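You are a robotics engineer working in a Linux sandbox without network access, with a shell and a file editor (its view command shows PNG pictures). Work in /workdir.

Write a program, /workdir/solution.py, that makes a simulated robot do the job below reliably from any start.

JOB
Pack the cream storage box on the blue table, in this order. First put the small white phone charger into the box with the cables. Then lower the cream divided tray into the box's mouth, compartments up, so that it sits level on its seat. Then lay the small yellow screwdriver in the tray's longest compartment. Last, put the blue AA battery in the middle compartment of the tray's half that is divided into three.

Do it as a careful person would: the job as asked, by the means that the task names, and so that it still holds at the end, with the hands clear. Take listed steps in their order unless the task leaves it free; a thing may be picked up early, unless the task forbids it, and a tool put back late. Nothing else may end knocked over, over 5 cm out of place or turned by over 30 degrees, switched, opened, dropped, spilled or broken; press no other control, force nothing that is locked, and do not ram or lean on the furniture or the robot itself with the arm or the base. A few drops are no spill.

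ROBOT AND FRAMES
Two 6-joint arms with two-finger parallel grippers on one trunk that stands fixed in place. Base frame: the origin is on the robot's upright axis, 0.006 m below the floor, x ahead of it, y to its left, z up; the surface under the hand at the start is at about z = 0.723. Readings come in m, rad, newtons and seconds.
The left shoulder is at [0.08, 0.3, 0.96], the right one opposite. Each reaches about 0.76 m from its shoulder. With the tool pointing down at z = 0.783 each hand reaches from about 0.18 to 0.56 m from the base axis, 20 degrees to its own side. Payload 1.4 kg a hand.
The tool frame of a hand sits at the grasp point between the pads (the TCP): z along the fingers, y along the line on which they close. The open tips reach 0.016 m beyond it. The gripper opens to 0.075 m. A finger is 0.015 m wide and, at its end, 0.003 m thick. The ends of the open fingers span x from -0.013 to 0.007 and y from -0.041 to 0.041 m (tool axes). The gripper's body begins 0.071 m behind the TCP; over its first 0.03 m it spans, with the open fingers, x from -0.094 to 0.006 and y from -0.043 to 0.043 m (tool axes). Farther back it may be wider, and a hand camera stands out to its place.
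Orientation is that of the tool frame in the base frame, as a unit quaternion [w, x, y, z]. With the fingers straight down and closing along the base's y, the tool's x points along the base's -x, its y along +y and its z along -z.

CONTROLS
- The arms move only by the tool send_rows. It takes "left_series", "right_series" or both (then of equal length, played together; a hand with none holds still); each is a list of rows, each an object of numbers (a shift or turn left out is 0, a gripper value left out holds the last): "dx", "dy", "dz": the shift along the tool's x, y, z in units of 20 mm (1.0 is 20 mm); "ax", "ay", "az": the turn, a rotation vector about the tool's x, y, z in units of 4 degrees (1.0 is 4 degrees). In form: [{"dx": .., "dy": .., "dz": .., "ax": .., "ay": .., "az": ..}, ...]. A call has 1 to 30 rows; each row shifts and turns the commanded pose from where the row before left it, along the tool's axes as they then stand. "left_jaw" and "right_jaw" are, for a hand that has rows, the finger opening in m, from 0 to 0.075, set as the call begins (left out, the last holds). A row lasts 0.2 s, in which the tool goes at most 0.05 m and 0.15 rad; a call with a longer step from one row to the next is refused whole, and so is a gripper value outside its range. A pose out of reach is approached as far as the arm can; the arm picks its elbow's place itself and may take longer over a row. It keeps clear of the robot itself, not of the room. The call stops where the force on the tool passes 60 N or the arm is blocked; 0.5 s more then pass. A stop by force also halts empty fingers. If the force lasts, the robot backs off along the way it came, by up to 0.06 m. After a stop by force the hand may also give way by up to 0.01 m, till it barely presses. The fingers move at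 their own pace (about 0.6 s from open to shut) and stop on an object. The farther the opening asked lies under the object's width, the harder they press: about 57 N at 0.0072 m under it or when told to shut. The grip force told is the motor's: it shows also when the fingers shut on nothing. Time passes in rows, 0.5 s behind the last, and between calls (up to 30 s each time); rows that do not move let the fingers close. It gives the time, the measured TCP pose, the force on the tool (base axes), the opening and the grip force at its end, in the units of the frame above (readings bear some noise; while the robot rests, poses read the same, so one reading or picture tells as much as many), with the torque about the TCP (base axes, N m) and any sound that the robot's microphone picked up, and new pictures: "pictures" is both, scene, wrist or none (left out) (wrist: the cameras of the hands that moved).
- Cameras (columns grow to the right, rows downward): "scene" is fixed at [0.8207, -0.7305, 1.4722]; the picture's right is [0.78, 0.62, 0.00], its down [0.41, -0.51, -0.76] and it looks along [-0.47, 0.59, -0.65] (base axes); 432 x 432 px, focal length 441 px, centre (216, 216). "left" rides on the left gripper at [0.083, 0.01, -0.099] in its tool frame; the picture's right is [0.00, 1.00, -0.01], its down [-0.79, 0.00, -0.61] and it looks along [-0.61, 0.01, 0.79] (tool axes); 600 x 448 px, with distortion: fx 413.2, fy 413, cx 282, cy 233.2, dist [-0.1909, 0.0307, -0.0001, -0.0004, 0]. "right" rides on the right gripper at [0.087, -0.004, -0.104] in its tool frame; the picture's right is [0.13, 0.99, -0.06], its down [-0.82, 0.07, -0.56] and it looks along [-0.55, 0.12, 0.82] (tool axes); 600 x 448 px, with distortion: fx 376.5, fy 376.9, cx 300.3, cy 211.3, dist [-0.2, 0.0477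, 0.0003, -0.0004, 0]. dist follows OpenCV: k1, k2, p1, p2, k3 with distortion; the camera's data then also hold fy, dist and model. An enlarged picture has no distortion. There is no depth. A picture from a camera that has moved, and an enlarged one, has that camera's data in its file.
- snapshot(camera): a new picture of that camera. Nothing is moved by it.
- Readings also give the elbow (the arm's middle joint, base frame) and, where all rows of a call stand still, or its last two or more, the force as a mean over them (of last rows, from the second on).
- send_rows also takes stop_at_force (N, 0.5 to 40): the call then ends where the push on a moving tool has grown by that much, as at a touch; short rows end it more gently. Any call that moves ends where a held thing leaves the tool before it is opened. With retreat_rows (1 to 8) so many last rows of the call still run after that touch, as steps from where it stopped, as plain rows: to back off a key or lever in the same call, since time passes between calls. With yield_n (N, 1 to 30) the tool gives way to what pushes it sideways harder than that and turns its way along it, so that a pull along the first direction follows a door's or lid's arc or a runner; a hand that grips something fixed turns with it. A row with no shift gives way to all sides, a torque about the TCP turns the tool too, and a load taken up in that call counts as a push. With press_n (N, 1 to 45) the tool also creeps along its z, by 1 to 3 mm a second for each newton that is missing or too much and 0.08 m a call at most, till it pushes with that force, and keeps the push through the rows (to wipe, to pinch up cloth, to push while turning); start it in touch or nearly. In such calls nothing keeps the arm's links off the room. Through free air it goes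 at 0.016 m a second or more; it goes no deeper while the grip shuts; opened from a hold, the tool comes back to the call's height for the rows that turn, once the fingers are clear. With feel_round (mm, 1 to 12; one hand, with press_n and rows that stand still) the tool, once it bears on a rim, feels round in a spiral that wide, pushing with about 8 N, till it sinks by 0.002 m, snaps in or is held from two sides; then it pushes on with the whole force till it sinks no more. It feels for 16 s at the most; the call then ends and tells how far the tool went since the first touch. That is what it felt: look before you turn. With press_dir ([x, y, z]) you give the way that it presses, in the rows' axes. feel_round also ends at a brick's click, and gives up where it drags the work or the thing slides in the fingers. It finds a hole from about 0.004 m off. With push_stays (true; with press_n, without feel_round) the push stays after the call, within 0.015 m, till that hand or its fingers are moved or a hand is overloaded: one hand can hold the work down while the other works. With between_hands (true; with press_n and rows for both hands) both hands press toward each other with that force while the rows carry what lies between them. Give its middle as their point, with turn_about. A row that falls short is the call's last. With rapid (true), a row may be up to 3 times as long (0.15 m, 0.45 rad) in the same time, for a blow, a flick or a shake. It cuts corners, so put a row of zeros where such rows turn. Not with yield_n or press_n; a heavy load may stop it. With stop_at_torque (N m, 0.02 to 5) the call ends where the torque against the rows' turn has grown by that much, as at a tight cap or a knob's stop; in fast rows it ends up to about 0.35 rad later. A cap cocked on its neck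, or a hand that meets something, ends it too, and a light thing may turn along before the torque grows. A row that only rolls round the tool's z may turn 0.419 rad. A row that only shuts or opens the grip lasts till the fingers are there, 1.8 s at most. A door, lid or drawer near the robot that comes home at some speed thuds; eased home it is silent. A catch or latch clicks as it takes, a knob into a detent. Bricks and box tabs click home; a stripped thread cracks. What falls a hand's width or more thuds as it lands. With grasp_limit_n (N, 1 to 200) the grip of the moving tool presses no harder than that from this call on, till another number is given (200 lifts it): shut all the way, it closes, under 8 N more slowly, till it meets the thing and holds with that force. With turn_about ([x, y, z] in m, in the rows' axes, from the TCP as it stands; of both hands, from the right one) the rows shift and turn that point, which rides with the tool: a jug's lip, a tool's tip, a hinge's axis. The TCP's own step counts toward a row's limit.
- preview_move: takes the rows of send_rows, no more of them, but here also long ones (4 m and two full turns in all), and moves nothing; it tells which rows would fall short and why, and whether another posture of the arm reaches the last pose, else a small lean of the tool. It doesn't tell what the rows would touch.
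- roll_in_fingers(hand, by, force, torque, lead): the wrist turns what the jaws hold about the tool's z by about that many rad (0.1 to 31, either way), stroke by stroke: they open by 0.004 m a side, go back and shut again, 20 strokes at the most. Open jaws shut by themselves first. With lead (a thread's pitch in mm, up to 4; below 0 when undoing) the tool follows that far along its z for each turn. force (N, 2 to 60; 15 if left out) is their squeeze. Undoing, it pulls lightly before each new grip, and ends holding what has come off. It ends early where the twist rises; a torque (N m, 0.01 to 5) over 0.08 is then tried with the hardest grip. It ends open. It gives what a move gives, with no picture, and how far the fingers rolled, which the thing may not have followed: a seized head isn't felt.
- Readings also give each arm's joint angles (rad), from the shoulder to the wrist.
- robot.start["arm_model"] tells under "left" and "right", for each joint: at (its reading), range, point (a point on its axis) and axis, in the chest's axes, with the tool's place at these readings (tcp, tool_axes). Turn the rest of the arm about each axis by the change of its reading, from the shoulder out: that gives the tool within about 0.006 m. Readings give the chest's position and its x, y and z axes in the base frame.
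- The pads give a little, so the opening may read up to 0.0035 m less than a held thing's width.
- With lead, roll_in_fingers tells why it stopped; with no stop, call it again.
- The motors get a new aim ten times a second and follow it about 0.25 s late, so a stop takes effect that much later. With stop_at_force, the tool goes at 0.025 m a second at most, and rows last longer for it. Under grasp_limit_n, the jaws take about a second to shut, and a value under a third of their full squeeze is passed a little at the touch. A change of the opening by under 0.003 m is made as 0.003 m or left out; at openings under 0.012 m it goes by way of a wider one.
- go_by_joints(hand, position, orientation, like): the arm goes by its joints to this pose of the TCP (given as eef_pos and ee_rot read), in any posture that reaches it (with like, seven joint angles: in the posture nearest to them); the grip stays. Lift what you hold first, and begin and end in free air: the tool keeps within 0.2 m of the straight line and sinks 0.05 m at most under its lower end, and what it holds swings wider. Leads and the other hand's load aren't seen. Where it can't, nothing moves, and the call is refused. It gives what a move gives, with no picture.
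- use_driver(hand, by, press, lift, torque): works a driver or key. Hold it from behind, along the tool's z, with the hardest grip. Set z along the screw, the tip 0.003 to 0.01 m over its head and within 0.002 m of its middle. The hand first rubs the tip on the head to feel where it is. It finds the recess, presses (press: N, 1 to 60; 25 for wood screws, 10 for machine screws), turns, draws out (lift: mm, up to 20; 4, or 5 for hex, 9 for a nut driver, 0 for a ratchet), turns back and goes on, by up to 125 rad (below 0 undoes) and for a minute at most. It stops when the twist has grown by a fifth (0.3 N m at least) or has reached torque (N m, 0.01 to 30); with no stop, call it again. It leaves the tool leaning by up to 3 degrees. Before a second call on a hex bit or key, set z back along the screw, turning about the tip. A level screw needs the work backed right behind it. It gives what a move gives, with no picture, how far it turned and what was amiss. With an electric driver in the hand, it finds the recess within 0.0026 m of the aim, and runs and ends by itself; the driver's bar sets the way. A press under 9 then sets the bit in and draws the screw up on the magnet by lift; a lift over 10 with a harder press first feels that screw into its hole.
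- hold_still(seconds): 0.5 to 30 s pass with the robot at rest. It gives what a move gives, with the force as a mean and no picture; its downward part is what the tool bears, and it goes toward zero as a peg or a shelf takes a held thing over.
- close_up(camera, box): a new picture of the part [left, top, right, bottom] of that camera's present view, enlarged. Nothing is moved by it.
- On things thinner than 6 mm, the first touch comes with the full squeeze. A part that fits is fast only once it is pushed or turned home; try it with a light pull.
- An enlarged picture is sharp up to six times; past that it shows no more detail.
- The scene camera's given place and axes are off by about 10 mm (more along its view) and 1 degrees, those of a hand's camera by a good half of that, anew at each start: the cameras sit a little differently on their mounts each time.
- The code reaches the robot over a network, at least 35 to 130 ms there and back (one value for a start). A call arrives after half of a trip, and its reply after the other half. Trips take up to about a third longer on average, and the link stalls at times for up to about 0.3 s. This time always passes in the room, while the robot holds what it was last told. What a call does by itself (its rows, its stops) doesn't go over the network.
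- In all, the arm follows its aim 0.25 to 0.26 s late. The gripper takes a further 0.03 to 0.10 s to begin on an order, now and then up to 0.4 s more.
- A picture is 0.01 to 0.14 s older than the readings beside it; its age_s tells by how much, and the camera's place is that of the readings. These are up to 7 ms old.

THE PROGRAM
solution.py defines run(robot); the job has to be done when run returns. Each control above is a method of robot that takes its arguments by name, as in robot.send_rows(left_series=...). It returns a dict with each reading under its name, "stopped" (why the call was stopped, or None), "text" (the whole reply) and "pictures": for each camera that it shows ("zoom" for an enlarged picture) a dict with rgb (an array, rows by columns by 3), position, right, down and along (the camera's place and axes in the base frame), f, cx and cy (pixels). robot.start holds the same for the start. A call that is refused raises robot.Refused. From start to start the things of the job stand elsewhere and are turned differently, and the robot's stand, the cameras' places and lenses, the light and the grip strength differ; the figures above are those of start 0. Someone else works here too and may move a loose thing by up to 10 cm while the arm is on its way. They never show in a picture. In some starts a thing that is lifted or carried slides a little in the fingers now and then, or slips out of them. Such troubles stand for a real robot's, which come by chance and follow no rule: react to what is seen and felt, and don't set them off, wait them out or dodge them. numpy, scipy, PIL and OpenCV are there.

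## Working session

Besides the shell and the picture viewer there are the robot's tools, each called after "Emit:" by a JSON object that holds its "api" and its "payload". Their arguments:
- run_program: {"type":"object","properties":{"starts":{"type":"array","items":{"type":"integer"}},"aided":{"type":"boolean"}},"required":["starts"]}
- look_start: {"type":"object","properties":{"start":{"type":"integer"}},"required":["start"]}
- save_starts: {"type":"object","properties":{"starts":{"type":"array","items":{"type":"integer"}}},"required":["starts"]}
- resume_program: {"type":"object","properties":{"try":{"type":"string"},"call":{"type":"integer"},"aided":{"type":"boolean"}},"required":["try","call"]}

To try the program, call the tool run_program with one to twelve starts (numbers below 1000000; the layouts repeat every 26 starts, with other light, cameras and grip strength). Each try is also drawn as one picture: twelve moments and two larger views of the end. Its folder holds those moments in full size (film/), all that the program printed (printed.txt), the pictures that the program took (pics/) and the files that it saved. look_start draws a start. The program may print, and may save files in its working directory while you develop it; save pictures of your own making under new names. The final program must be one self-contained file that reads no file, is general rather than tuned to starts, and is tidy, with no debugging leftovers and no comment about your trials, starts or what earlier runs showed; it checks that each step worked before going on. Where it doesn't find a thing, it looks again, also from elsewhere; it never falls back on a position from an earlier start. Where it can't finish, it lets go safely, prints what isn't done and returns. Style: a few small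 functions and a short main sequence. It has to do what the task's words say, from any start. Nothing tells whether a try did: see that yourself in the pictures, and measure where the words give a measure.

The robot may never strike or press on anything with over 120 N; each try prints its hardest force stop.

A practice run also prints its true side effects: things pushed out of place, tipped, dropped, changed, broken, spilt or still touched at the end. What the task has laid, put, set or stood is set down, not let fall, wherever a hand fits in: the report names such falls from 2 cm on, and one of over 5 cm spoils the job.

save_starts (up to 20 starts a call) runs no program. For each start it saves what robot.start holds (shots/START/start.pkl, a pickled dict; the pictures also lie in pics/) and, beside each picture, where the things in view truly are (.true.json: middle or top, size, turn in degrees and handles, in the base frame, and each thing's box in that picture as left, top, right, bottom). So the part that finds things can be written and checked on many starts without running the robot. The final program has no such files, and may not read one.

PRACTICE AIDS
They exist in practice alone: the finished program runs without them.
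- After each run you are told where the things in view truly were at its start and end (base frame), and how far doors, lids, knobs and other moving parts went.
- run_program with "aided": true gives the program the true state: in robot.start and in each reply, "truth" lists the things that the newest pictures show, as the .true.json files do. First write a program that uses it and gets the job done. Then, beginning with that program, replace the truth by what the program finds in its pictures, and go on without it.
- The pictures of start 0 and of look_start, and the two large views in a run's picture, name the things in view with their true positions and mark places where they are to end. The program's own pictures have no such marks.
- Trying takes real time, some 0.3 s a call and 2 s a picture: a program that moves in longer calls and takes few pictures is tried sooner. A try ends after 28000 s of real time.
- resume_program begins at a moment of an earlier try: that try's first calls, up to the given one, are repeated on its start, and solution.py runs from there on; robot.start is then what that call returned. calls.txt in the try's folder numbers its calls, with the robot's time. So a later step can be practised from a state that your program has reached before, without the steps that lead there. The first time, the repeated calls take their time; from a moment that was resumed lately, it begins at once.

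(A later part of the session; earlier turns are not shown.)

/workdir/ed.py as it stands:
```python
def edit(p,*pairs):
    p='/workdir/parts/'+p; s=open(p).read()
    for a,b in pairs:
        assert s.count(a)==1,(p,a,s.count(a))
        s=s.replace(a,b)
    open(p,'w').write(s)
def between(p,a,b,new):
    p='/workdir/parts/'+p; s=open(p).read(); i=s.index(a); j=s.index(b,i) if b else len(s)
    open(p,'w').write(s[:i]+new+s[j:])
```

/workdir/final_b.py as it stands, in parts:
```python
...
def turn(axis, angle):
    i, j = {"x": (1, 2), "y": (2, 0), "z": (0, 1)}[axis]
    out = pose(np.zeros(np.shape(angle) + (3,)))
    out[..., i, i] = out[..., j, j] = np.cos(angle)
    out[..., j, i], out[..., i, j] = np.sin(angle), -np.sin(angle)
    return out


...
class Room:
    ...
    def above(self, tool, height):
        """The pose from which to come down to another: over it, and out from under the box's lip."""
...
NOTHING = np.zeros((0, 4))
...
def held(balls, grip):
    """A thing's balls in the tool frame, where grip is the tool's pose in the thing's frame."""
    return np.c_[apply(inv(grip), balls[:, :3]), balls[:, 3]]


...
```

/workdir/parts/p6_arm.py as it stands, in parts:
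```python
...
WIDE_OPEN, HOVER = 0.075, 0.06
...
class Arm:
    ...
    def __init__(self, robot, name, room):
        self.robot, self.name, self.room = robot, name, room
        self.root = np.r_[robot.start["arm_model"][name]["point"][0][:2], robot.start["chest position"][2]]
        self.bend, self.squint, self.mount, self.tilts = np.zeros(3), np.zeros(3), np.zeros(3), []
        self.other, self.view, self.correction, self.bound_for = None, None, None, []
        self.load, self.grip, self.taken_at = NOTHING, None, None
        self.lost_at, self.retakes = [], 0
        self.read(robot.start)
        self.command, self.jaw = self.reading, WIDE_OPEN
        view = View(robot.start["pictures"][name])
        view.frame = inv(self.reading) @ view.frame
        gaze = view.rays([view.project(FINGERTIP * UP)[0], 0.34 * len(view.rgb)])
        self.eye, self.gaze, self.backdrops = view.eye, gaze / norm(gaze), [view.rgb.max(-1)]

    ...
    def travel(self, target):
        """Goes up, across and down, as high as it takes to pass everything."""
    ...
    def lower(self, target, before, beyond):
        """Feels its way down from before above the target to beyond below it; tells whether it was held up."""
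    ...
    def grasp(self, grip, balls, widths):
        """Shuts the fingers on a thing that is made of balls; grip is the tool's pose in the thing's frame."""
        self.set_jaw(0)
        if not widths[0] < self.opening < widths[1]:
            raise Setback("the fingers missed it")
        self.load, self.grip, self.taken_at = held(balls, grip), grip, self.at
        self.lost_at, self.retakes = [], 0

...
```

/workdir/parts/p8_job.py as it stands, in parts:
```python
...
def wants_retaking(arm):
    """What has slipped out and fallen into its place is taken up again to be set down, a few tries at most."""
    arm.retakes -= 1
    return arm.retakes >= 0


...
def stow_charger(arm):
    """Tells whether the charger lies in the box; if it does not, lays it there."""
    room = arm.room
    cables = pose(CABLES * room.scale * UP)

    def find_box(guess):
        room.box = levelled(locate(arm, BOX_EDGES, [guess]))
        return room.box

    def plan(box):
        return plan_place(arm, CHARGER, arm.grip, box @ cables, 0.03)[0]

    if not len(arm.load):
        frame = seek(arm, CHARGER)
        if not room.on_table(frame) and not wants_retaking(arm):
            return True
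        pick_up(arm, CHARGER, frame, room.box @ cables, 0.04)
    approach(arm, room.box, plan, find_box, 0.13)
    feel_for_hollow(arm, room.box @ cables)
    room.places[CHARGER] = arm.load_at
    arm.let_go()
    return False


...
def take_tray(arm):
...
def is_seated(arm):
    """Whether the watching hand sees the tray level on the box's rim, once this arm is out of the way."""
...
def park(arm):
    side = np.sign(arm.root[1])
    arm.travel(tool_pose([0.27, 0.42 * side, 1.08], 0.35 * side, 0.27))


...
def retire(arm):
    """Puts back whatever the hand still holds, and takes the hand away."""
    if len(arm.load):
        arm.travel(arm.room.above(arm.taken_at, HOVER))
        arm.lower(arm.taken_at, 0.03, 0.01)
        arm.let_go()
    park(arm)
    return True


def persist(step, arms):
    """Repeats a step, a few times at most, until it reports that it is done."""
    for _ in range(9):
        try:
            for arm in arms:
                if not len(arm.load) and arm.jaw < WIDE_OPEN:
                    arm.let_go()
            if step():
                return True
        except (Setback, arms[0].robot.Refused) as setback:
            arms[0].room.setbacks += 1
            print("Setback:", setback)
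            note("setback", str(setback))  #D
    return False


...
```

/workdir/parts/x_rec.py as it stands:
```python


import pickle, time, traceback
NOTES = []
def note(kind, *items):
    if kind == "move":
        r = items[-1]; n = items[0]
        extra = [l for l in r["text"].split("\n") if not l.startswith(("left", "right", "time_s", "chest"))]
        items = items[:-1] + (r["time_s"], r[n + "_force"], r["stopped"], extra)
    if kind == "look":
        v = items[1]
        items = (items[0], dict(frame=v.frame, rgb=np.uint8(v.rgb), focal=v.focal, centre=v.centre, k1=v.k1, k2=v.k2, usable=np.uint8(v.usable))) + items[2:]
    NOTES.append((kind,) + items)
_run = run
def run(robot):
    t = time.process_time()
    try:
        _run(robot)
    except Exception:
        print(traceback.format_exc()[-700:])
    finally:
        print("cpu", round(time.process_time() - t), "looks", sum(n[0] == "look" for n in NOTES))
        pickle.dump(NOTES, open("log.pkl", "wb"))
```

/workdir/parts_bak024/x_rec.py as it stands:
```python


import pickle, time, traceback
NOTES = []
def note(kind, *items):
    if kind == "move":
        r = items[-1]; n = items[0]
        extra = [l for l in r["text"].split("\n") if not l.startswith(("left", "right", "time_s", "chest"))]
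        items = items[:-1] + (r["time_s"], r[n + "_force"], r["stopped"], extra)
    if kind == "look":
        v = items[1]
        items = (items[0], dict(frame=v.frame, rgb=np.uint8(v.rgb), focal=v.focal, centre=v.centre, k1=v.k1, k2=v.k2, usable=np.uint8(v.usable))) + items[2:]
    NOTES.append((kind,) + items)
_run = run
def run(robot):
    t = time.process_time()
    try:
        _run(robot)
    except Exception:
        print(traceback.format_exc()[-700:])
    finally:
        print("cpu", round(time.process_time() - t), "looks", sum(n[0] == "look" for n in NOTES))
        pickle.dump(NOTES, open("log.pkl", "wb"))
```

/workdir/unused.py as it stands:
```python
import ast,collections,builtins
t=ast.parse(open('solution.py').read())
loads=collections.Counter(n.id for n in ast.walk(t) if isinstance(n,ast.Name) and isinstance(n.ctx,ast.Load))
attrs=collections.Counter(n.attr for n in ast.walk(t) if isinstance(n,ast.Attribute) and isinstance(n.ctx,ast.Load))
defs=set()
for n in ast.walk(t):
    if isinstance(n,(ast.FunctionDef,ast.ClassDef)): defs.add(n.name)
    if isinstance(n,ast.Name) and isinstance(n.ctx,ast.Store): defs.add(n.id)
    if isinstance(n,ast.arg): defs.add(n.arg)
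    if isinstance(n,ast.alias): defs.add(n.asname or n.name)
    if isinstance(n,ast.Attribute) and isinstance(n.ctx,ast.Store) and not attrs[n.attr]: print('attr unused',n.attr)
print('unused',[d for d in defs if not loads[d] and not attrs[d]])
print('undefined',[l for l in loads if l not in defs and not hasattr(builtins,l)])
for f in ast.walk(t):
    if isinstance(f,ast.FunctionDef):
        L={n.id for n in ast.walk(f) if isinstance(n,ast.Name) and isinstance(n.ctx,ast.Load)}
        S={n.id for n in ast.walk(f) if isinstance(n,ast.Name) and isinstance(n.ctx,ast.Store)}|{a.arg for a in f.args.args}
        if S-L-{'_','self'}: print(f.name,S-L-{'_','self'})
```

View /workdir/v/a.png

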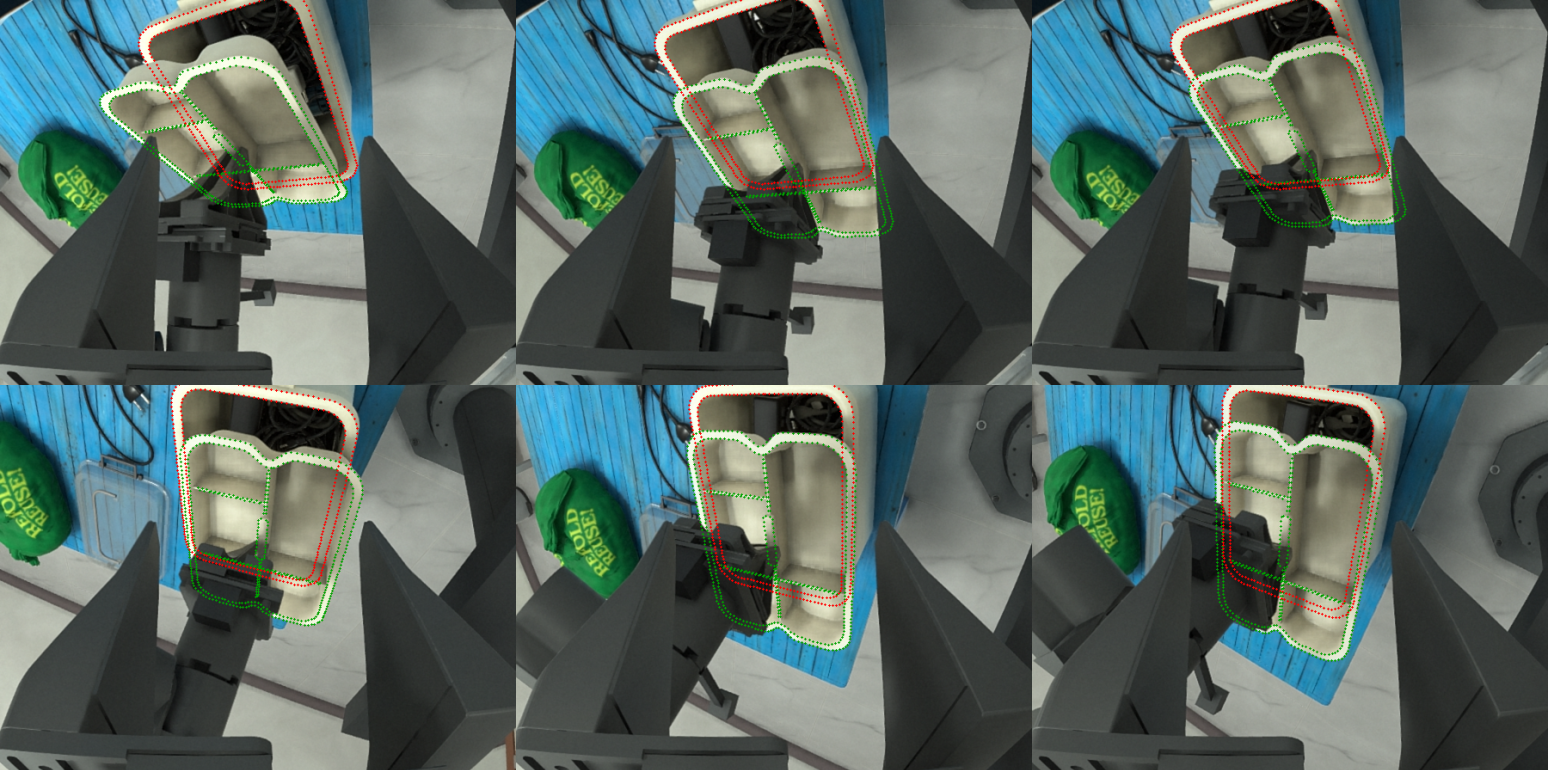

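```bash
cd /workdir && cat build.py parts/x_exp.py && python - <<'E'
from ed import *
edit('p6_arm.py',
("self.load, self.grip, self.taken_at = NOTHING, None, None","self.load, self.grip, self.taken_from = NOTHING, None, None"),
("self.load, self.grip, self.taken_at = held(balls, grip), grip, self.at","self.load, self.grip, self.taken_from = held(balls, grip), grip, self.at @ inv(grip)"))
edit('p8_job.py',
("""    if not len(arm.load):
        if watcher.correction is not None and is_seated(arm) and not wants_retaking(arm):
            return True
        park(watcher)
        take_tray(arm)
""","""    if len(arm.load):
        retire(arm)  # it may have slid in the fingers, so it is taken anew
    elif watcher.correction is not None and is_seated(arm) and not wants_retaking(arm):
        return True
    park(watcher)
    take_tray(arm)
"""),
("""        arm.travel(arm.room.above(arm.taken_at, HOVER))
        arm.lower(arm.taken_at, 0.03, 0.01)
""","""        target = arm.taken_from @ arm.grip
        arm.travel(arm.room.above(target, HOVER))
        arm.lower(target, 0.04, 0.03)
"""))
E
grep -n taken_ parts/*
```

```text
import glob,sys
s=''.join(open(f).read() for f in sorted(glob.glob('/workdir/parts/p*.py')))
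if 'dev' in sys.argv: s+=open('/workdir/parts/x_rec.py').read()
else: s=''.join(l for l in s.splitlines(True) if not l.rstrip().endswith('#D'))
for extra in sys.argv[2:]: s+=open(extra).read()
compile(s,'s','exec'); open('/workdir/solution.py','w').write(s); print(len(s.splitlines()),'lines')


_follow, DROPPED, RNG = Arm.follow, [], np.random.default_rng()
def follow(self, route, pace):
    key = len(self.load)
    key = (key, round(self.load[0, 3], 4)) if key else None
    kind = None if key is None else "tray" if key[0] > 30 else "small"
    if kind in DROP and pace == 0.035 and key not in DROPPED:
        DROPPED.append(key)
        _follow(self, route[:RNG.integers(*WHEN)], pace)
        note("dropping", self.load_at)
        self.set_jaw(self.opening + 0.015)
        self.set_jaw(0)
    _follow(self, route, pace)
Arm.follow = follow
DROP, WHEN = ["tray"], (4, 24)
parts/p6_arm.py:18:        self.load, self.grip, self.taken_from = NOTHING, None, None
parts/p6_arm.py:166:        self.load, self.grip, self.taken_from = held(balls, grip), grip, self.at @ inv(grip)
parts/p8_job.py:335:        target = arm.taken_from @ arm.grip
```

```bash
cd /workdir && cat > parts/x_exp2.py <<'E'


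_plan, _line_up, _retire, RETIRED = plan_tray_grasp, line_up, retire, []
def plan_tray_grasp(arm, tray):
    tool = _plan(arm, tray)
    return tool if RETIRED or tool[2, 2] < -0.93 else tool @ turn("y", 0.26)
def line_up(arm, goal, wanted):
    astray = _line_up(arm, goal, wanted)
    return np.inf if wanted == 0.003 and not RETIRED else astray
def retire(arm):
    RETIRED.append(1)
    return _retire(arm)
E
python build.py dev parts/x_exp2.py
```

```text
1291 lines
```

Emit:
{"api": "run_program", "payload": {"starts": [328,33,38,29,31,21], "aided": true}}

```text
start 328: the program ran to its end; ended at 479 s after 289 calls; force stops 0; side effects: none; picture: runs/032_start328/film.png
truly, at the start (base frame, m): phone charger middle [0.309, -0.316, 0.714], turned -52.0 degrees; divided tray middle [0.491, 0.225, 0.723], turned 82.0 degrees; tray seat in the storage box's mouth top [0.427, -0.095, 0.819], turned 4.0 degrees; small screwdriver middle [0.447, -0.318, 0.71], turned -65.0 degrees; long tray compartment top [0.532, 0.251, 0.707], turned 82.0 degrees; aa battery middle [0.313, -0.379, 0.711], turned 117.0 degrees; middle tray compartment top [0.455, 0.237, 0.707], turned 82.0 degrees; black audio cable middle [0.404, -0.181, 0.772]; first audio cable jack middle [0.406, -0.137, 0.779], turned -56.0 degrees; thin cable jack middle [0.435, -0.142, 0.77], turned -169.0 degrees; laptop power adapter middle [0.46, -0.142, 0.779], turned -86.0 degrees; thin black cable middle [0.402, -0.125, 0.769]; monitor power adapter middle [0.39, -0.134, 0.751], turned 96.0 degrees; coiled cable jack middle [0.371, -0.113, 0.781], turned 22.0 degrees; coiled black cable middle [0.405, -0.109, 0.78]; router power adapter middle [0.448, -0.131, 0.751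], turned 95.0 degrees
truly, at the end (base frame, m): divided tray middle [0.428, -0.094, 0.838], turned -86.0 degrees; tray seat in the storage box's mouth top [0.427, -0.095, 0.819], turned 4.0 degrees; small screwdriver middle [0.392, -0.128, 0.828], turned 107.0 degrees; long tray compartment top [0.394, -0.128, 0.822], turned -86.0 degrees; aa battery middle [0.464, -0.096, 0.828], turned 109.0 degrees; middle tray compartment top [0.466, -0.099, 0.822], turned -86.0 degrees
truly, parts that move: left lid latch turns from 0 (shut) to 100 (open) degrees: 0.2 at the start, 0.2 to 0.2 on the way, 0.2 at the end; lid carry handle turns from 0 (shut) to 180 (open) degrees: -0 at the start, -0 to -0 on the way, -0 at the end; blower switch slides from 0 (shut) to 8 (open) mm: -0 at the start, -0 to -0 on the way, -0 at the end; blower fan turns from 0 (shut) to 360 (open) degrees: -0 at the start, -0 to -0 on the way, -0 at the end; right lid latch turns from 0 (shut) to 100 (open) degrees: 94.2 at the start, 94.2 to 94.2 on the way, 94.2 at the end
Setback: the tray does not line up with the box
The box is packed.
cpu 51 looks 57

start 33: the program ran to its end; ended at 467 s after 290 calls; force stops 0; side effects: aa battery was let fall 2 cm into its place; picture: runs/032_start33/film.png
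truly, at the start (base frame, m): phone charger middle [0.477, -0.112, 0.797], turned -50.0 degrees; divided tray middle [0.59, 0.389, 0.806], turned -72.0 degrees; tray seat in the storage box's mouth top [0.638, 0.06, 0.915], turned -2.0 degrees; small screwdriver middle [0.551, -0.313, 0.791], turned 144.0 degrees; long tray compartment top [0.561, 0.343, 0.788], turned -72.0 degrees; aa battery middle [0.625, -0.297, 0.793], turned -89.0 degrees; middle tray compartment top [0.632, 0.394, 0.788], turned -72.0 degrees; coiled cable jack middle [0.573, 0.047, 0.872], turned 16.0 degrees; coiled black cable middle [0.611, 0.047, 0.871]; grey cable middle [0.593, -0.03, 0.853]; black audio cable middle [0.601, -0.033, 0.861]; storage box middle [0.638, 0.06, 0.869], turned -2.0 degrees; thin black cable middle [0.606, 0.029, 0.859]; monitor power adapter middle [0.592, 0.021, 0.838], turned 90.0 degrees; first audio cable jack middle [0.61, 0.016, 0.869], turned -63.0 degrees; blower plug middle [0.687, 0.091, 0.857], turned 142.0 degrees
truly, at the end (base frame, m): divided tray middle [0.637, 0.061, 0.936], turned -92.0 degrees; small screwdriver middle [0.611, 0.039, 0.924], turned 109.0 degrees; long tray compartment top [0.594, 0.027, 0.918], turned -92.0 degrees; aa battery middle [0.705, 0.058, 0.926], turned -83.0 degrees; middle tray compartment top [0.678, 0.051, 0.918], turned -92.0 degrees
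truly, parts that move: blower switch slides from 0 (shut) to 9 (open) mm: -0 at the start, -0 to -0 on the way, -0 at the end; left lid latch turns from 0 (shut) to 100 (open) degrees: 0.1 at the start, 0.1 to 0.1 on the way, 0.1 at the end; lid carry handle turns from 0 (shut) to 180 (open) degrees: -0 at the start, -0 to -0 on the way, -0 at the end; right lid latch turns from 0 (shut) to 100 (open) degrees: 95.7 at the start, 95.7 to 95.7 on the way, 95.7 at the end
Setback: the tray does not line up with the box
The box is packed.
cpu 50 looks 51

start 38: the program ran to its end; ended at 464 s after 288 calls; force stops 0; side effects: none; picture: runs/032_start38/film.png
truly, at the start (base frame, m): phone charger middle [0.515, -0.277, 0.798], turned 61.0 degrees; divided tray middle [0.588, 0.272, 0.808], turned -16.0 degrees; tray seat in the storage box's mouth top [0.567, -0.071, 0.916], turned -3.0 degrees; small screwdriver middle [0.718, -0.341, 0.793], turned 63.0 degrees; long tray compartment top [0.609, 0.222, 0.79], turned -16.0 degrees; aa battery middle [0.615, -0.265, 0.795], turned -120.0 degrees; middle tray compartment top [0.608, 0.31, 0.79], turned -16.0 degrees; coiled cable USB plug middle [0.492, -0.163, 0.863], turned -168.0 degrees; grey cable middle [0.519, -0.159, 0.855]; black audio cable middle [0.528, -0.163, 0.862]; grey cable USB plug middle [0.551, -0.157, 0.867], turned -90.0 degrees; first audio cable jack middle [0.538, -0.114, 0.871], turned -64.0 degrees; monitor power adapter middle [0.52, -0.109, 0.84], turned 89.0 degrees; coiled cable jack middle [0.501, -0.082, 0.873], turned 15.0 degrees; thin black cable middle [0.534, -0.101, 0.86]; coiled black cable middle [0.539, -0.084, 0.872]
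truly, at the end (base frame, m): divided tray middle [0.568, -0.07, 0.937], turned -93.0 degrees; tray seat in the storage box's mouth top [0.567, -0.07, 0.916], turned -3.0 degrees; small screwdriver middle [0.527, -0.112, 0.925], turned 106.0 degrees; long tray compartment top [0.524, -0.102, 0.919], turned -93.0 degrees; aa battery middle [0.604, -0.071, 0.927], turned 174.0 degrees; middle tray compartment top [0.609, -0.08, 0.919], turned -93.0 degrees
truly, parts that move: blower switch slides from 0 (shut) to 9 (open) mm: -0 at the start, -0 to -0 on the way, -0 at the end; right lid latch turns from 0 (shut) to 100 (open) degrees: 86.4 at the start, 86.4 to 86.4 on the way, 86.4 at the end
Setback: the tray does not line up with the box
The box is packed.
cpu 49 looks 56

start 29: the program ran to its end; ended at 376 s after 229 calls; force stops 0; side effects: none; picture: runs/032_start29/film.png
truly, at the start (base frame, m): phone charger middle [0.344, -0.296, 0.717], turned 112.0 degrees; divided tray middle [0.484, 0.315, 0.726], turned 159.0 degrees; tray seat in the storage box's mouth top [0.508, -0.041, 0.822], turned -6.0 degrees; small screwdriver middle [0.544, -0.393, 0.713], turned 123.0 degrees; long tray compartment top [0.469, 0.361, 0.71], turned 159.0 degrees; aa battery middle [0.489, -0.296, 0.714], turned -97.0 degrees; middle tray compartment top [0.464, 0.283, 0.71], turned 159.0 degrees; black audio cable middle [0.468, -0.121, 0.775]; first audio cable jack middle [0.479, -0.078, 0.782], turned -68.0 degrees; laptop power adapter middle [0.53, -0.093, 0.782], turned -97.0 degrees; monitor power adapter middle [0.463, -0.073, 0.754], turned 85.0 degrees; thin black cable middle [0.477, -0.066, 0.772]; coiled cable jack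 middle [0.449, -0.047, 0.784], turned 11.0 degrees; coiled black cable middle [0.483, -0.051, 0.783]; router power adapter middle [0.521, -0.08, 0.754], turned 85.0 degrees; storage box middle [0.508, -0.041, 0.782], turned -6.0 degrees
truly, at the end (base frame, m): divided tray middle [0.507, -0.041, 0.841], turned 84.0 degrees; tray seat in the storage box's mouth top [0.508, -0.041, 0.822], turned -6.0 degrees; small screwdriver middle [0.551, -0.008, 0.831], turned 114.0 degrees; long tray compartment top [0.547, -0.014, 0.825], turned 84.0 degrees; aa battery middle [0.472, -0.033, 0.832], turned -81.0 degrees; middle tray compartment top [0.471, -0.03, 0.825], turned 84.0 degrees
truly, parts that move: blower switch slides from 0 (shut) to 8 (open) mm: -0 at the start, -0 to -0 on the way, -0 at the end; lid carry handle turns from 0 (shut) to 180 (open) degrees: -0 at the start, -0 to -0 on the way, -0 at the end; right lid latch turns from 0 (shut) to 100 (open) degrees: 92.6 at the start, 92.6 to 92.6 on the way, 92.6 at the end; left lid latch turns from 0 (shut) to 100 (open) degrees: 0 at the start, 0 to 0 on the way, 0 at the end
Setback: the tray does not line up with the box
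The box is packed.
cpu 41 looks 44

start 31: the program ran to its end; ended at 446 s after 274 calls; force stops 0; side effects: none; picture: runs/032_start31/film.png
truly, at the start (base frame, m): phone charger middle [0.532, -0.37, 0.802], turned -160.0 degrees; divided tray middle [0.458, 0.28, 0.811], turned 14.0 degrees; tray seat in the storage box's mouth top [0.511, -0.022, 0.921], turned -11.0 degrees; small screwdriver middle [0.604, -0.346, 0.796], turned 101.0 degrees; long tray compartment top [0.502, 0.247, 0.793], turned 14.0 degrees; aa battery middle [0.525, -0.229, 0.798], turned -24.0 degrees; middle tray compartment top [0.456, 0.324, 0.793], turned 14.0 degrees; hot air blower middle [0.528, 0.059, 0.859], turned -7.0 degrees; blower cord middle [0.544, 0.061, 0.873]; modem middle [0.506, 0.016, 0.811], turned 79.0 degrees; coiled cable jack middle [0.444, -0.024, 0.877], turned 6.0 degrees; storage box middle [0.511, -0.022, 0.875], turned -11.0 degrees; coiled black cable middle [0.482, -0.031, 0.877]; storage box lid middle [0.743, 0.343, 0.817], turned -85.0 degrees; thin black cable middle [0.473, -0.048, 0.864]; monitor power adapter middle [0.458, -0.054, 0.844], turned 81.0 degrees
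truly, at the end (base frame, m): divided tray middle [0.51, -0.022, 0.943], turned -101.0 degrees; tray seat in the storage box's mouth top [0.511, -0.022, 0.921], turned -11.0 degrees; small screwdriver middle [0.47, -0.048, 0.931], turned -82.0 degrees; long tray compartment top [0.461, -0.048, 0.925], turned -101.0 degrees; aa battery middle [0.551, -0.017, 0.933], turned -26.0 degrees; middle tray compartment top [0.55, -0.038, 0.925], turned -101.0 degrees
truly, parts that move: blower switch slides from 0 (shut) to 10 (open) mm: -0 at the start, -0 to -0 on the way, -0 at the end; lid carry handle turns from 0 (shut) to 180 (open) degrees: -0 at the start, -0 to -0 on the way, -0 at the end; right lid latch turns from 0 (shut) to 100 (open) degrees: 86.5 at the start, 86.5 to 86.5 on the way, 86.5 at the end; left lid latch turns from 0 (shut) to 100 (open) degrees: 0.1 at the start, 0.1 to 0.1 on the way, 0.1 at the end
Setback: the tray does not line up with the box
The box is packed.
cpu 50 looks 53

start 21: the program ran to its end; ended at 429 s after 261 calls; force stops 0; side effects: none; picture: runs/032_start21/film.png
truly, at the start (base frame, m): phone charger middle [0.338, -0.106, 0.73], turned 71.0 degrees; divided tray middle [0.432, 0.374, 0.739], turned 173.0 degrees; tray seat in the storage box's mouth top [0.466, 0.012, 0.839], turned -1.0 degrees; small screwdriver middle [0.521, -0.226, 0.725], turned 46.0 degrees; long tray compartment top [0.405, 0.416, 0.723], turned 173.0 degrees; aa battery middle [0.415, -0.273, 0.726], turned 148.0 degrees; middle tray compartment top [0.419, 0.337, 0.723], turned 173.0 degrees; black audio cable middle [0.434, -0.075, 0.79]; grey cable USB plug middle [0.455, -0.069, 0.794], turned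 -88.0 degrees; first audio cable jack middle [0.441, -0.03, 0.797], turned -62.0 degrees; thin cable jack middle [0.47, -0.037, 0.788], turned -174.0 degrees; laptop power adapter middle [0.495, -0.04, 0.797], turned -92.0 degrees; wide paint brush middle [0.643, -0.258, 0.727], turned -90.0 degrees; thin black cable middle [0.437, -0.017, 0.787]; router power adapter middle [0.484, -0.028, 0.768], turned 90.0 degrees; storage box middle [0.466, 0.012, 0.797], turned -1.0 degrees
truly, at the end (base frame, m): divided tray middle [0.466, 0.013, 0.858], turned 89.0 degrees; tray seat in the storage box's mouth top [0.466, 0.012, 0.839], turned -1.0 degrees; small screwdriver middle [0.512, 0.046, 0.847], turned 111.0 degrees; long tray compartment top [0.505, 0.044, 0.842], turned 89.0 degrees; aa battery middle [0.431, 0.027, 0.848], turned 112.0 degrees
truly, parts that move: lid carry handle turns from 0 (shut) to 180 (open) degrees: -0 at the start, -0 to -0 on the way, -0 at the end; left lid latch turns from 0 (shut) to 100 (open) degrees: 0 at the start, 0 to 0 on the way, 0 at the end; blower switch slides from 0 (shut) to 9 (open) mm: -0 at the start, -0 to -0 on the way, -0 at the end; right lid latch turns from 0 (shut) to 100 (open) degrees: 93.3 at the start, 93.3 to 93.3 on the way, 93.3 at the end
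Setback: it slipped out of the fingers
Setback: the tray does not line up with the box
The box is packed.
cpu 45 looks 52
```

```bash
cd /workdir && python sm.py '032_*'
```

```text
032_start21 s0.959/0.959/true0.964 s5.4 b1.4 c1.2 s1.2 51Gct13c5 c1.1 z+3 c2.1 (2,5) **76 it slipped out of the fingers** c3.4 c2.8 93Gct25c1 c3.6 c2.4 c3.0 c2.3 z-2 (-1,1) probe-16 c-0.0 167Gt[10 0 -13 h180 t20]c1 <171tray q0.78/0.66> L91:11/2 L81:5/1 L47:7/2 L57:1/0 L45:1/0 **219 the tray does not line up with the box** 241Gt[3 0 -13 h180 t25]c1 L90:8/3 L80:3/1 L54:2/0 L46:2/1 L16:2/0 SEAT-0..1 s0.5 315Gst12c1 s0.3 z-1 s1.1 (-2,0) probe-11 s-1.6 b0.5 371Gbt0c0 b0.7 z+1 b4.9 (1,1) probe-14 b0.1 | lag 21@412 F14@39 | ch -18 tray dz-0 [35, -47, -31] [14, 37, -30]
032_start29 s0.938/0.938/true0.932 c2.0 s0.9 b1.1 44Gct0c0 c0.7 z+4 c2.2 (2,1) probe-6 c-0.3 102Gt[-38 24 -13 h-90 t35]c4 L82:33/4 L62:15/3 L54:5/0 L51:4/0 L44:4/0 L50:2/0 **158 the tray does not line up with the box** 181Gt[-38 24 -13 h-90 t35]c4 L80:17/4 L75:5/1 L58:5/0 L50:3/1 <230tray q0.97/0.29> L28:6/1 <235tray q0.96/0.26> L20:2/0 SEAT1..4 s0.2 259Gst12c1 s1.8 z+1 s1.3 (-2,-2) probe-9 s-0.8 b0.4 318Gbt0c0 b0.5 z-3 b1.2 (-2,1) probe-10 b-0.4 | lag 21@272 F15@290 | ch -17 tray dz0 [40, -43, -31] [5, 38, -30]
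032_start31 s1.059/1.059/true1.064 c1.1 s0.8 b3.0 43Gct0c0 c0.2 b2.1 z-4 c2.6 (-6,-1) probe12 probe-18 c-1.6 123Gt[60 28 -17 h-90 t35]c6 L68:36/2 L68:18/0 L64:17/0 L64:17/0 L63:16/0 L49:9/0 L51:8/0 L51:7/0 L50:8/0 L49:7/0 L45:3/1 L39:4/0 L39:4/0 **215 the tray does not line up with the box** 239Gt[60 28 -17 h-90 t35]c6 244Gt[-43 -28 -17 h90 t35]c5 <261tray q0.77/0.59> L88:15/4 L72:3/1 L53:6/4 L58:2/1 L44:4/1 L45:2/1 L19:2/1 SEAT-0..2 s-0.1 331Gst13c1 s-0.1 z+2 s0.5 (-2,-0) <358tray q0.78/0.54> probe-1 s-1.9 b0.5 388Gbt14c3 b0.5 z-0 b2.9 (4,1) probe-10 b-1.2 | lag 25@112 F15@419 | ch -19 tray dz1 [31, -32, -31] [-12, 37, -29]
032_start33 s1.045/1.045/true1.048 c3.7 s0.6 b1.0 c1.0 63Gct12c15 c0.0 z+3 c0.8 (-2,-0) <91box q0.84/0.29> probe-3 c-1.1 123Gt[-42 -49 -17 h90 t45]c10 L69:59/1 L61:48/0 L67:46/0 L67:46/0 L64:38/1 L52:36/0 L51:37/0 L52:36/0 L41:33/1 L39:29/0 L39:29/0 L40:30/0 **209 the tray does not line up with the box** 230Gt[-42 -56 -17 h90 t45]c13 L102:16/2 L63:8/1 L58:3/0 L47:2/0 L22:3/0 SEAT0..3 s-0.0 306Gst12c8 s1.4 z-2 s1.3 (-3,2) <333tray q0.98/0.30> probe-9 s-1.3 b0.5 370Gbt28c37 b1.1 z-1 b3.2 (-5,1) probe16 probe11 probe17 probe13 probe12 b-1.7 | lag 21@448 F18@426 | ch -11 tray dz0 [22, -24, -31] [1, 65, -30]
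032_start38 s1.040/1.040/true1.040 c3.4 s1.7 b2.8 c1.3 57Gct38c6 c3.2 c1.2 70Gct12c1 c0.3 z+8 c1.1 (4,3) probe17 probe-19 c-1.0 151Gt[-42 -42 -16 h90 t45]c8 L66:41/1 L65:41/0 L69:42/0 L63:42/0 L58:35/0 L55:31/1 L46:32/0 L49:34/0 L38:29/0 L40:28/0 L41:28/0 L41:27/0 **239 the tray does not line up with the box** 264Gt[-42 -35 -16 h90 t45]c7 L80:16/2 L78:6/1 L46:7/1 L56:2/1 L49:2/0 L18:2/0 <333tray q0.75/1.00> SEAT-1..2 s0.9 340Gst42c19 s0.0 z-3 s1.2 (-12,-4) probe-16 s-1.6 b0.7 396Gbt38c9 b2.0 b1.8 z+3 (8,-2) probe21 probe-7 b-0.9 | lag 21@137 F16@298 | ch -23 tray dz0 [42, -37, -32] [-1, 35, -30]
032_start328 s0.934/0.934/true0.932 s0.7 b1.2 c4.8 c2.2 66Gct0c0 c0.4 z+1 c1.4 (-3,1) probe0 probe15 probe9 probe-12 c-0.4 166Gt[-5 0 -13 h-0 t30]c2 L78:30/1 L68:21/1 L63:21/0 L63:20/0 L54:22/1 L55:16/1 L54:16/0 L48:19/1 L50:17/0 L35:16/0 L36:15/0 L40:16/0 L47:14/1 **256 the tray does not line up with the box** 278Gt[-5 0 -13 h-0 t30]c2 L90:7/2 L65:6/1 L60:2/0 L46:1/0 L29:7/1 L19:1/0 SEAT0..3 s0.2 355Gst17c3 s1.1 z-1 s0.9 (0,-1) probe-13 s-2.0 b0.6 414Gbt0c0 b1.2 z+1 b2.3 (3,2) probe-12 b-0.4 | lag 24@268 F12@302 | ch -26 tray dz0 [34, -41, -31] [5, 38, -31]
```

```bash
cd /workdir && python - <<'E'
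from ed import *
edit('p8_job.py',('''    """Repeats a step, a few times at most, until it reports that it is done."""
    for _ in range(9):''','''    """Repeats a step, a dozen times at most, until it reports that it is done."""
    for _ in range(12):'''))
E
python build.py && cp solution.py final_c.py && awk 'length>120' solution.py; python unused.py; grep -n "note(\|#D\|truth\|open(\|pickle\|sleep" solution.py; python -c "import solution"
```

```text
1237 lines
unused ['__init__', '_']
undefined ['setback']
is_white {'ground'}
```

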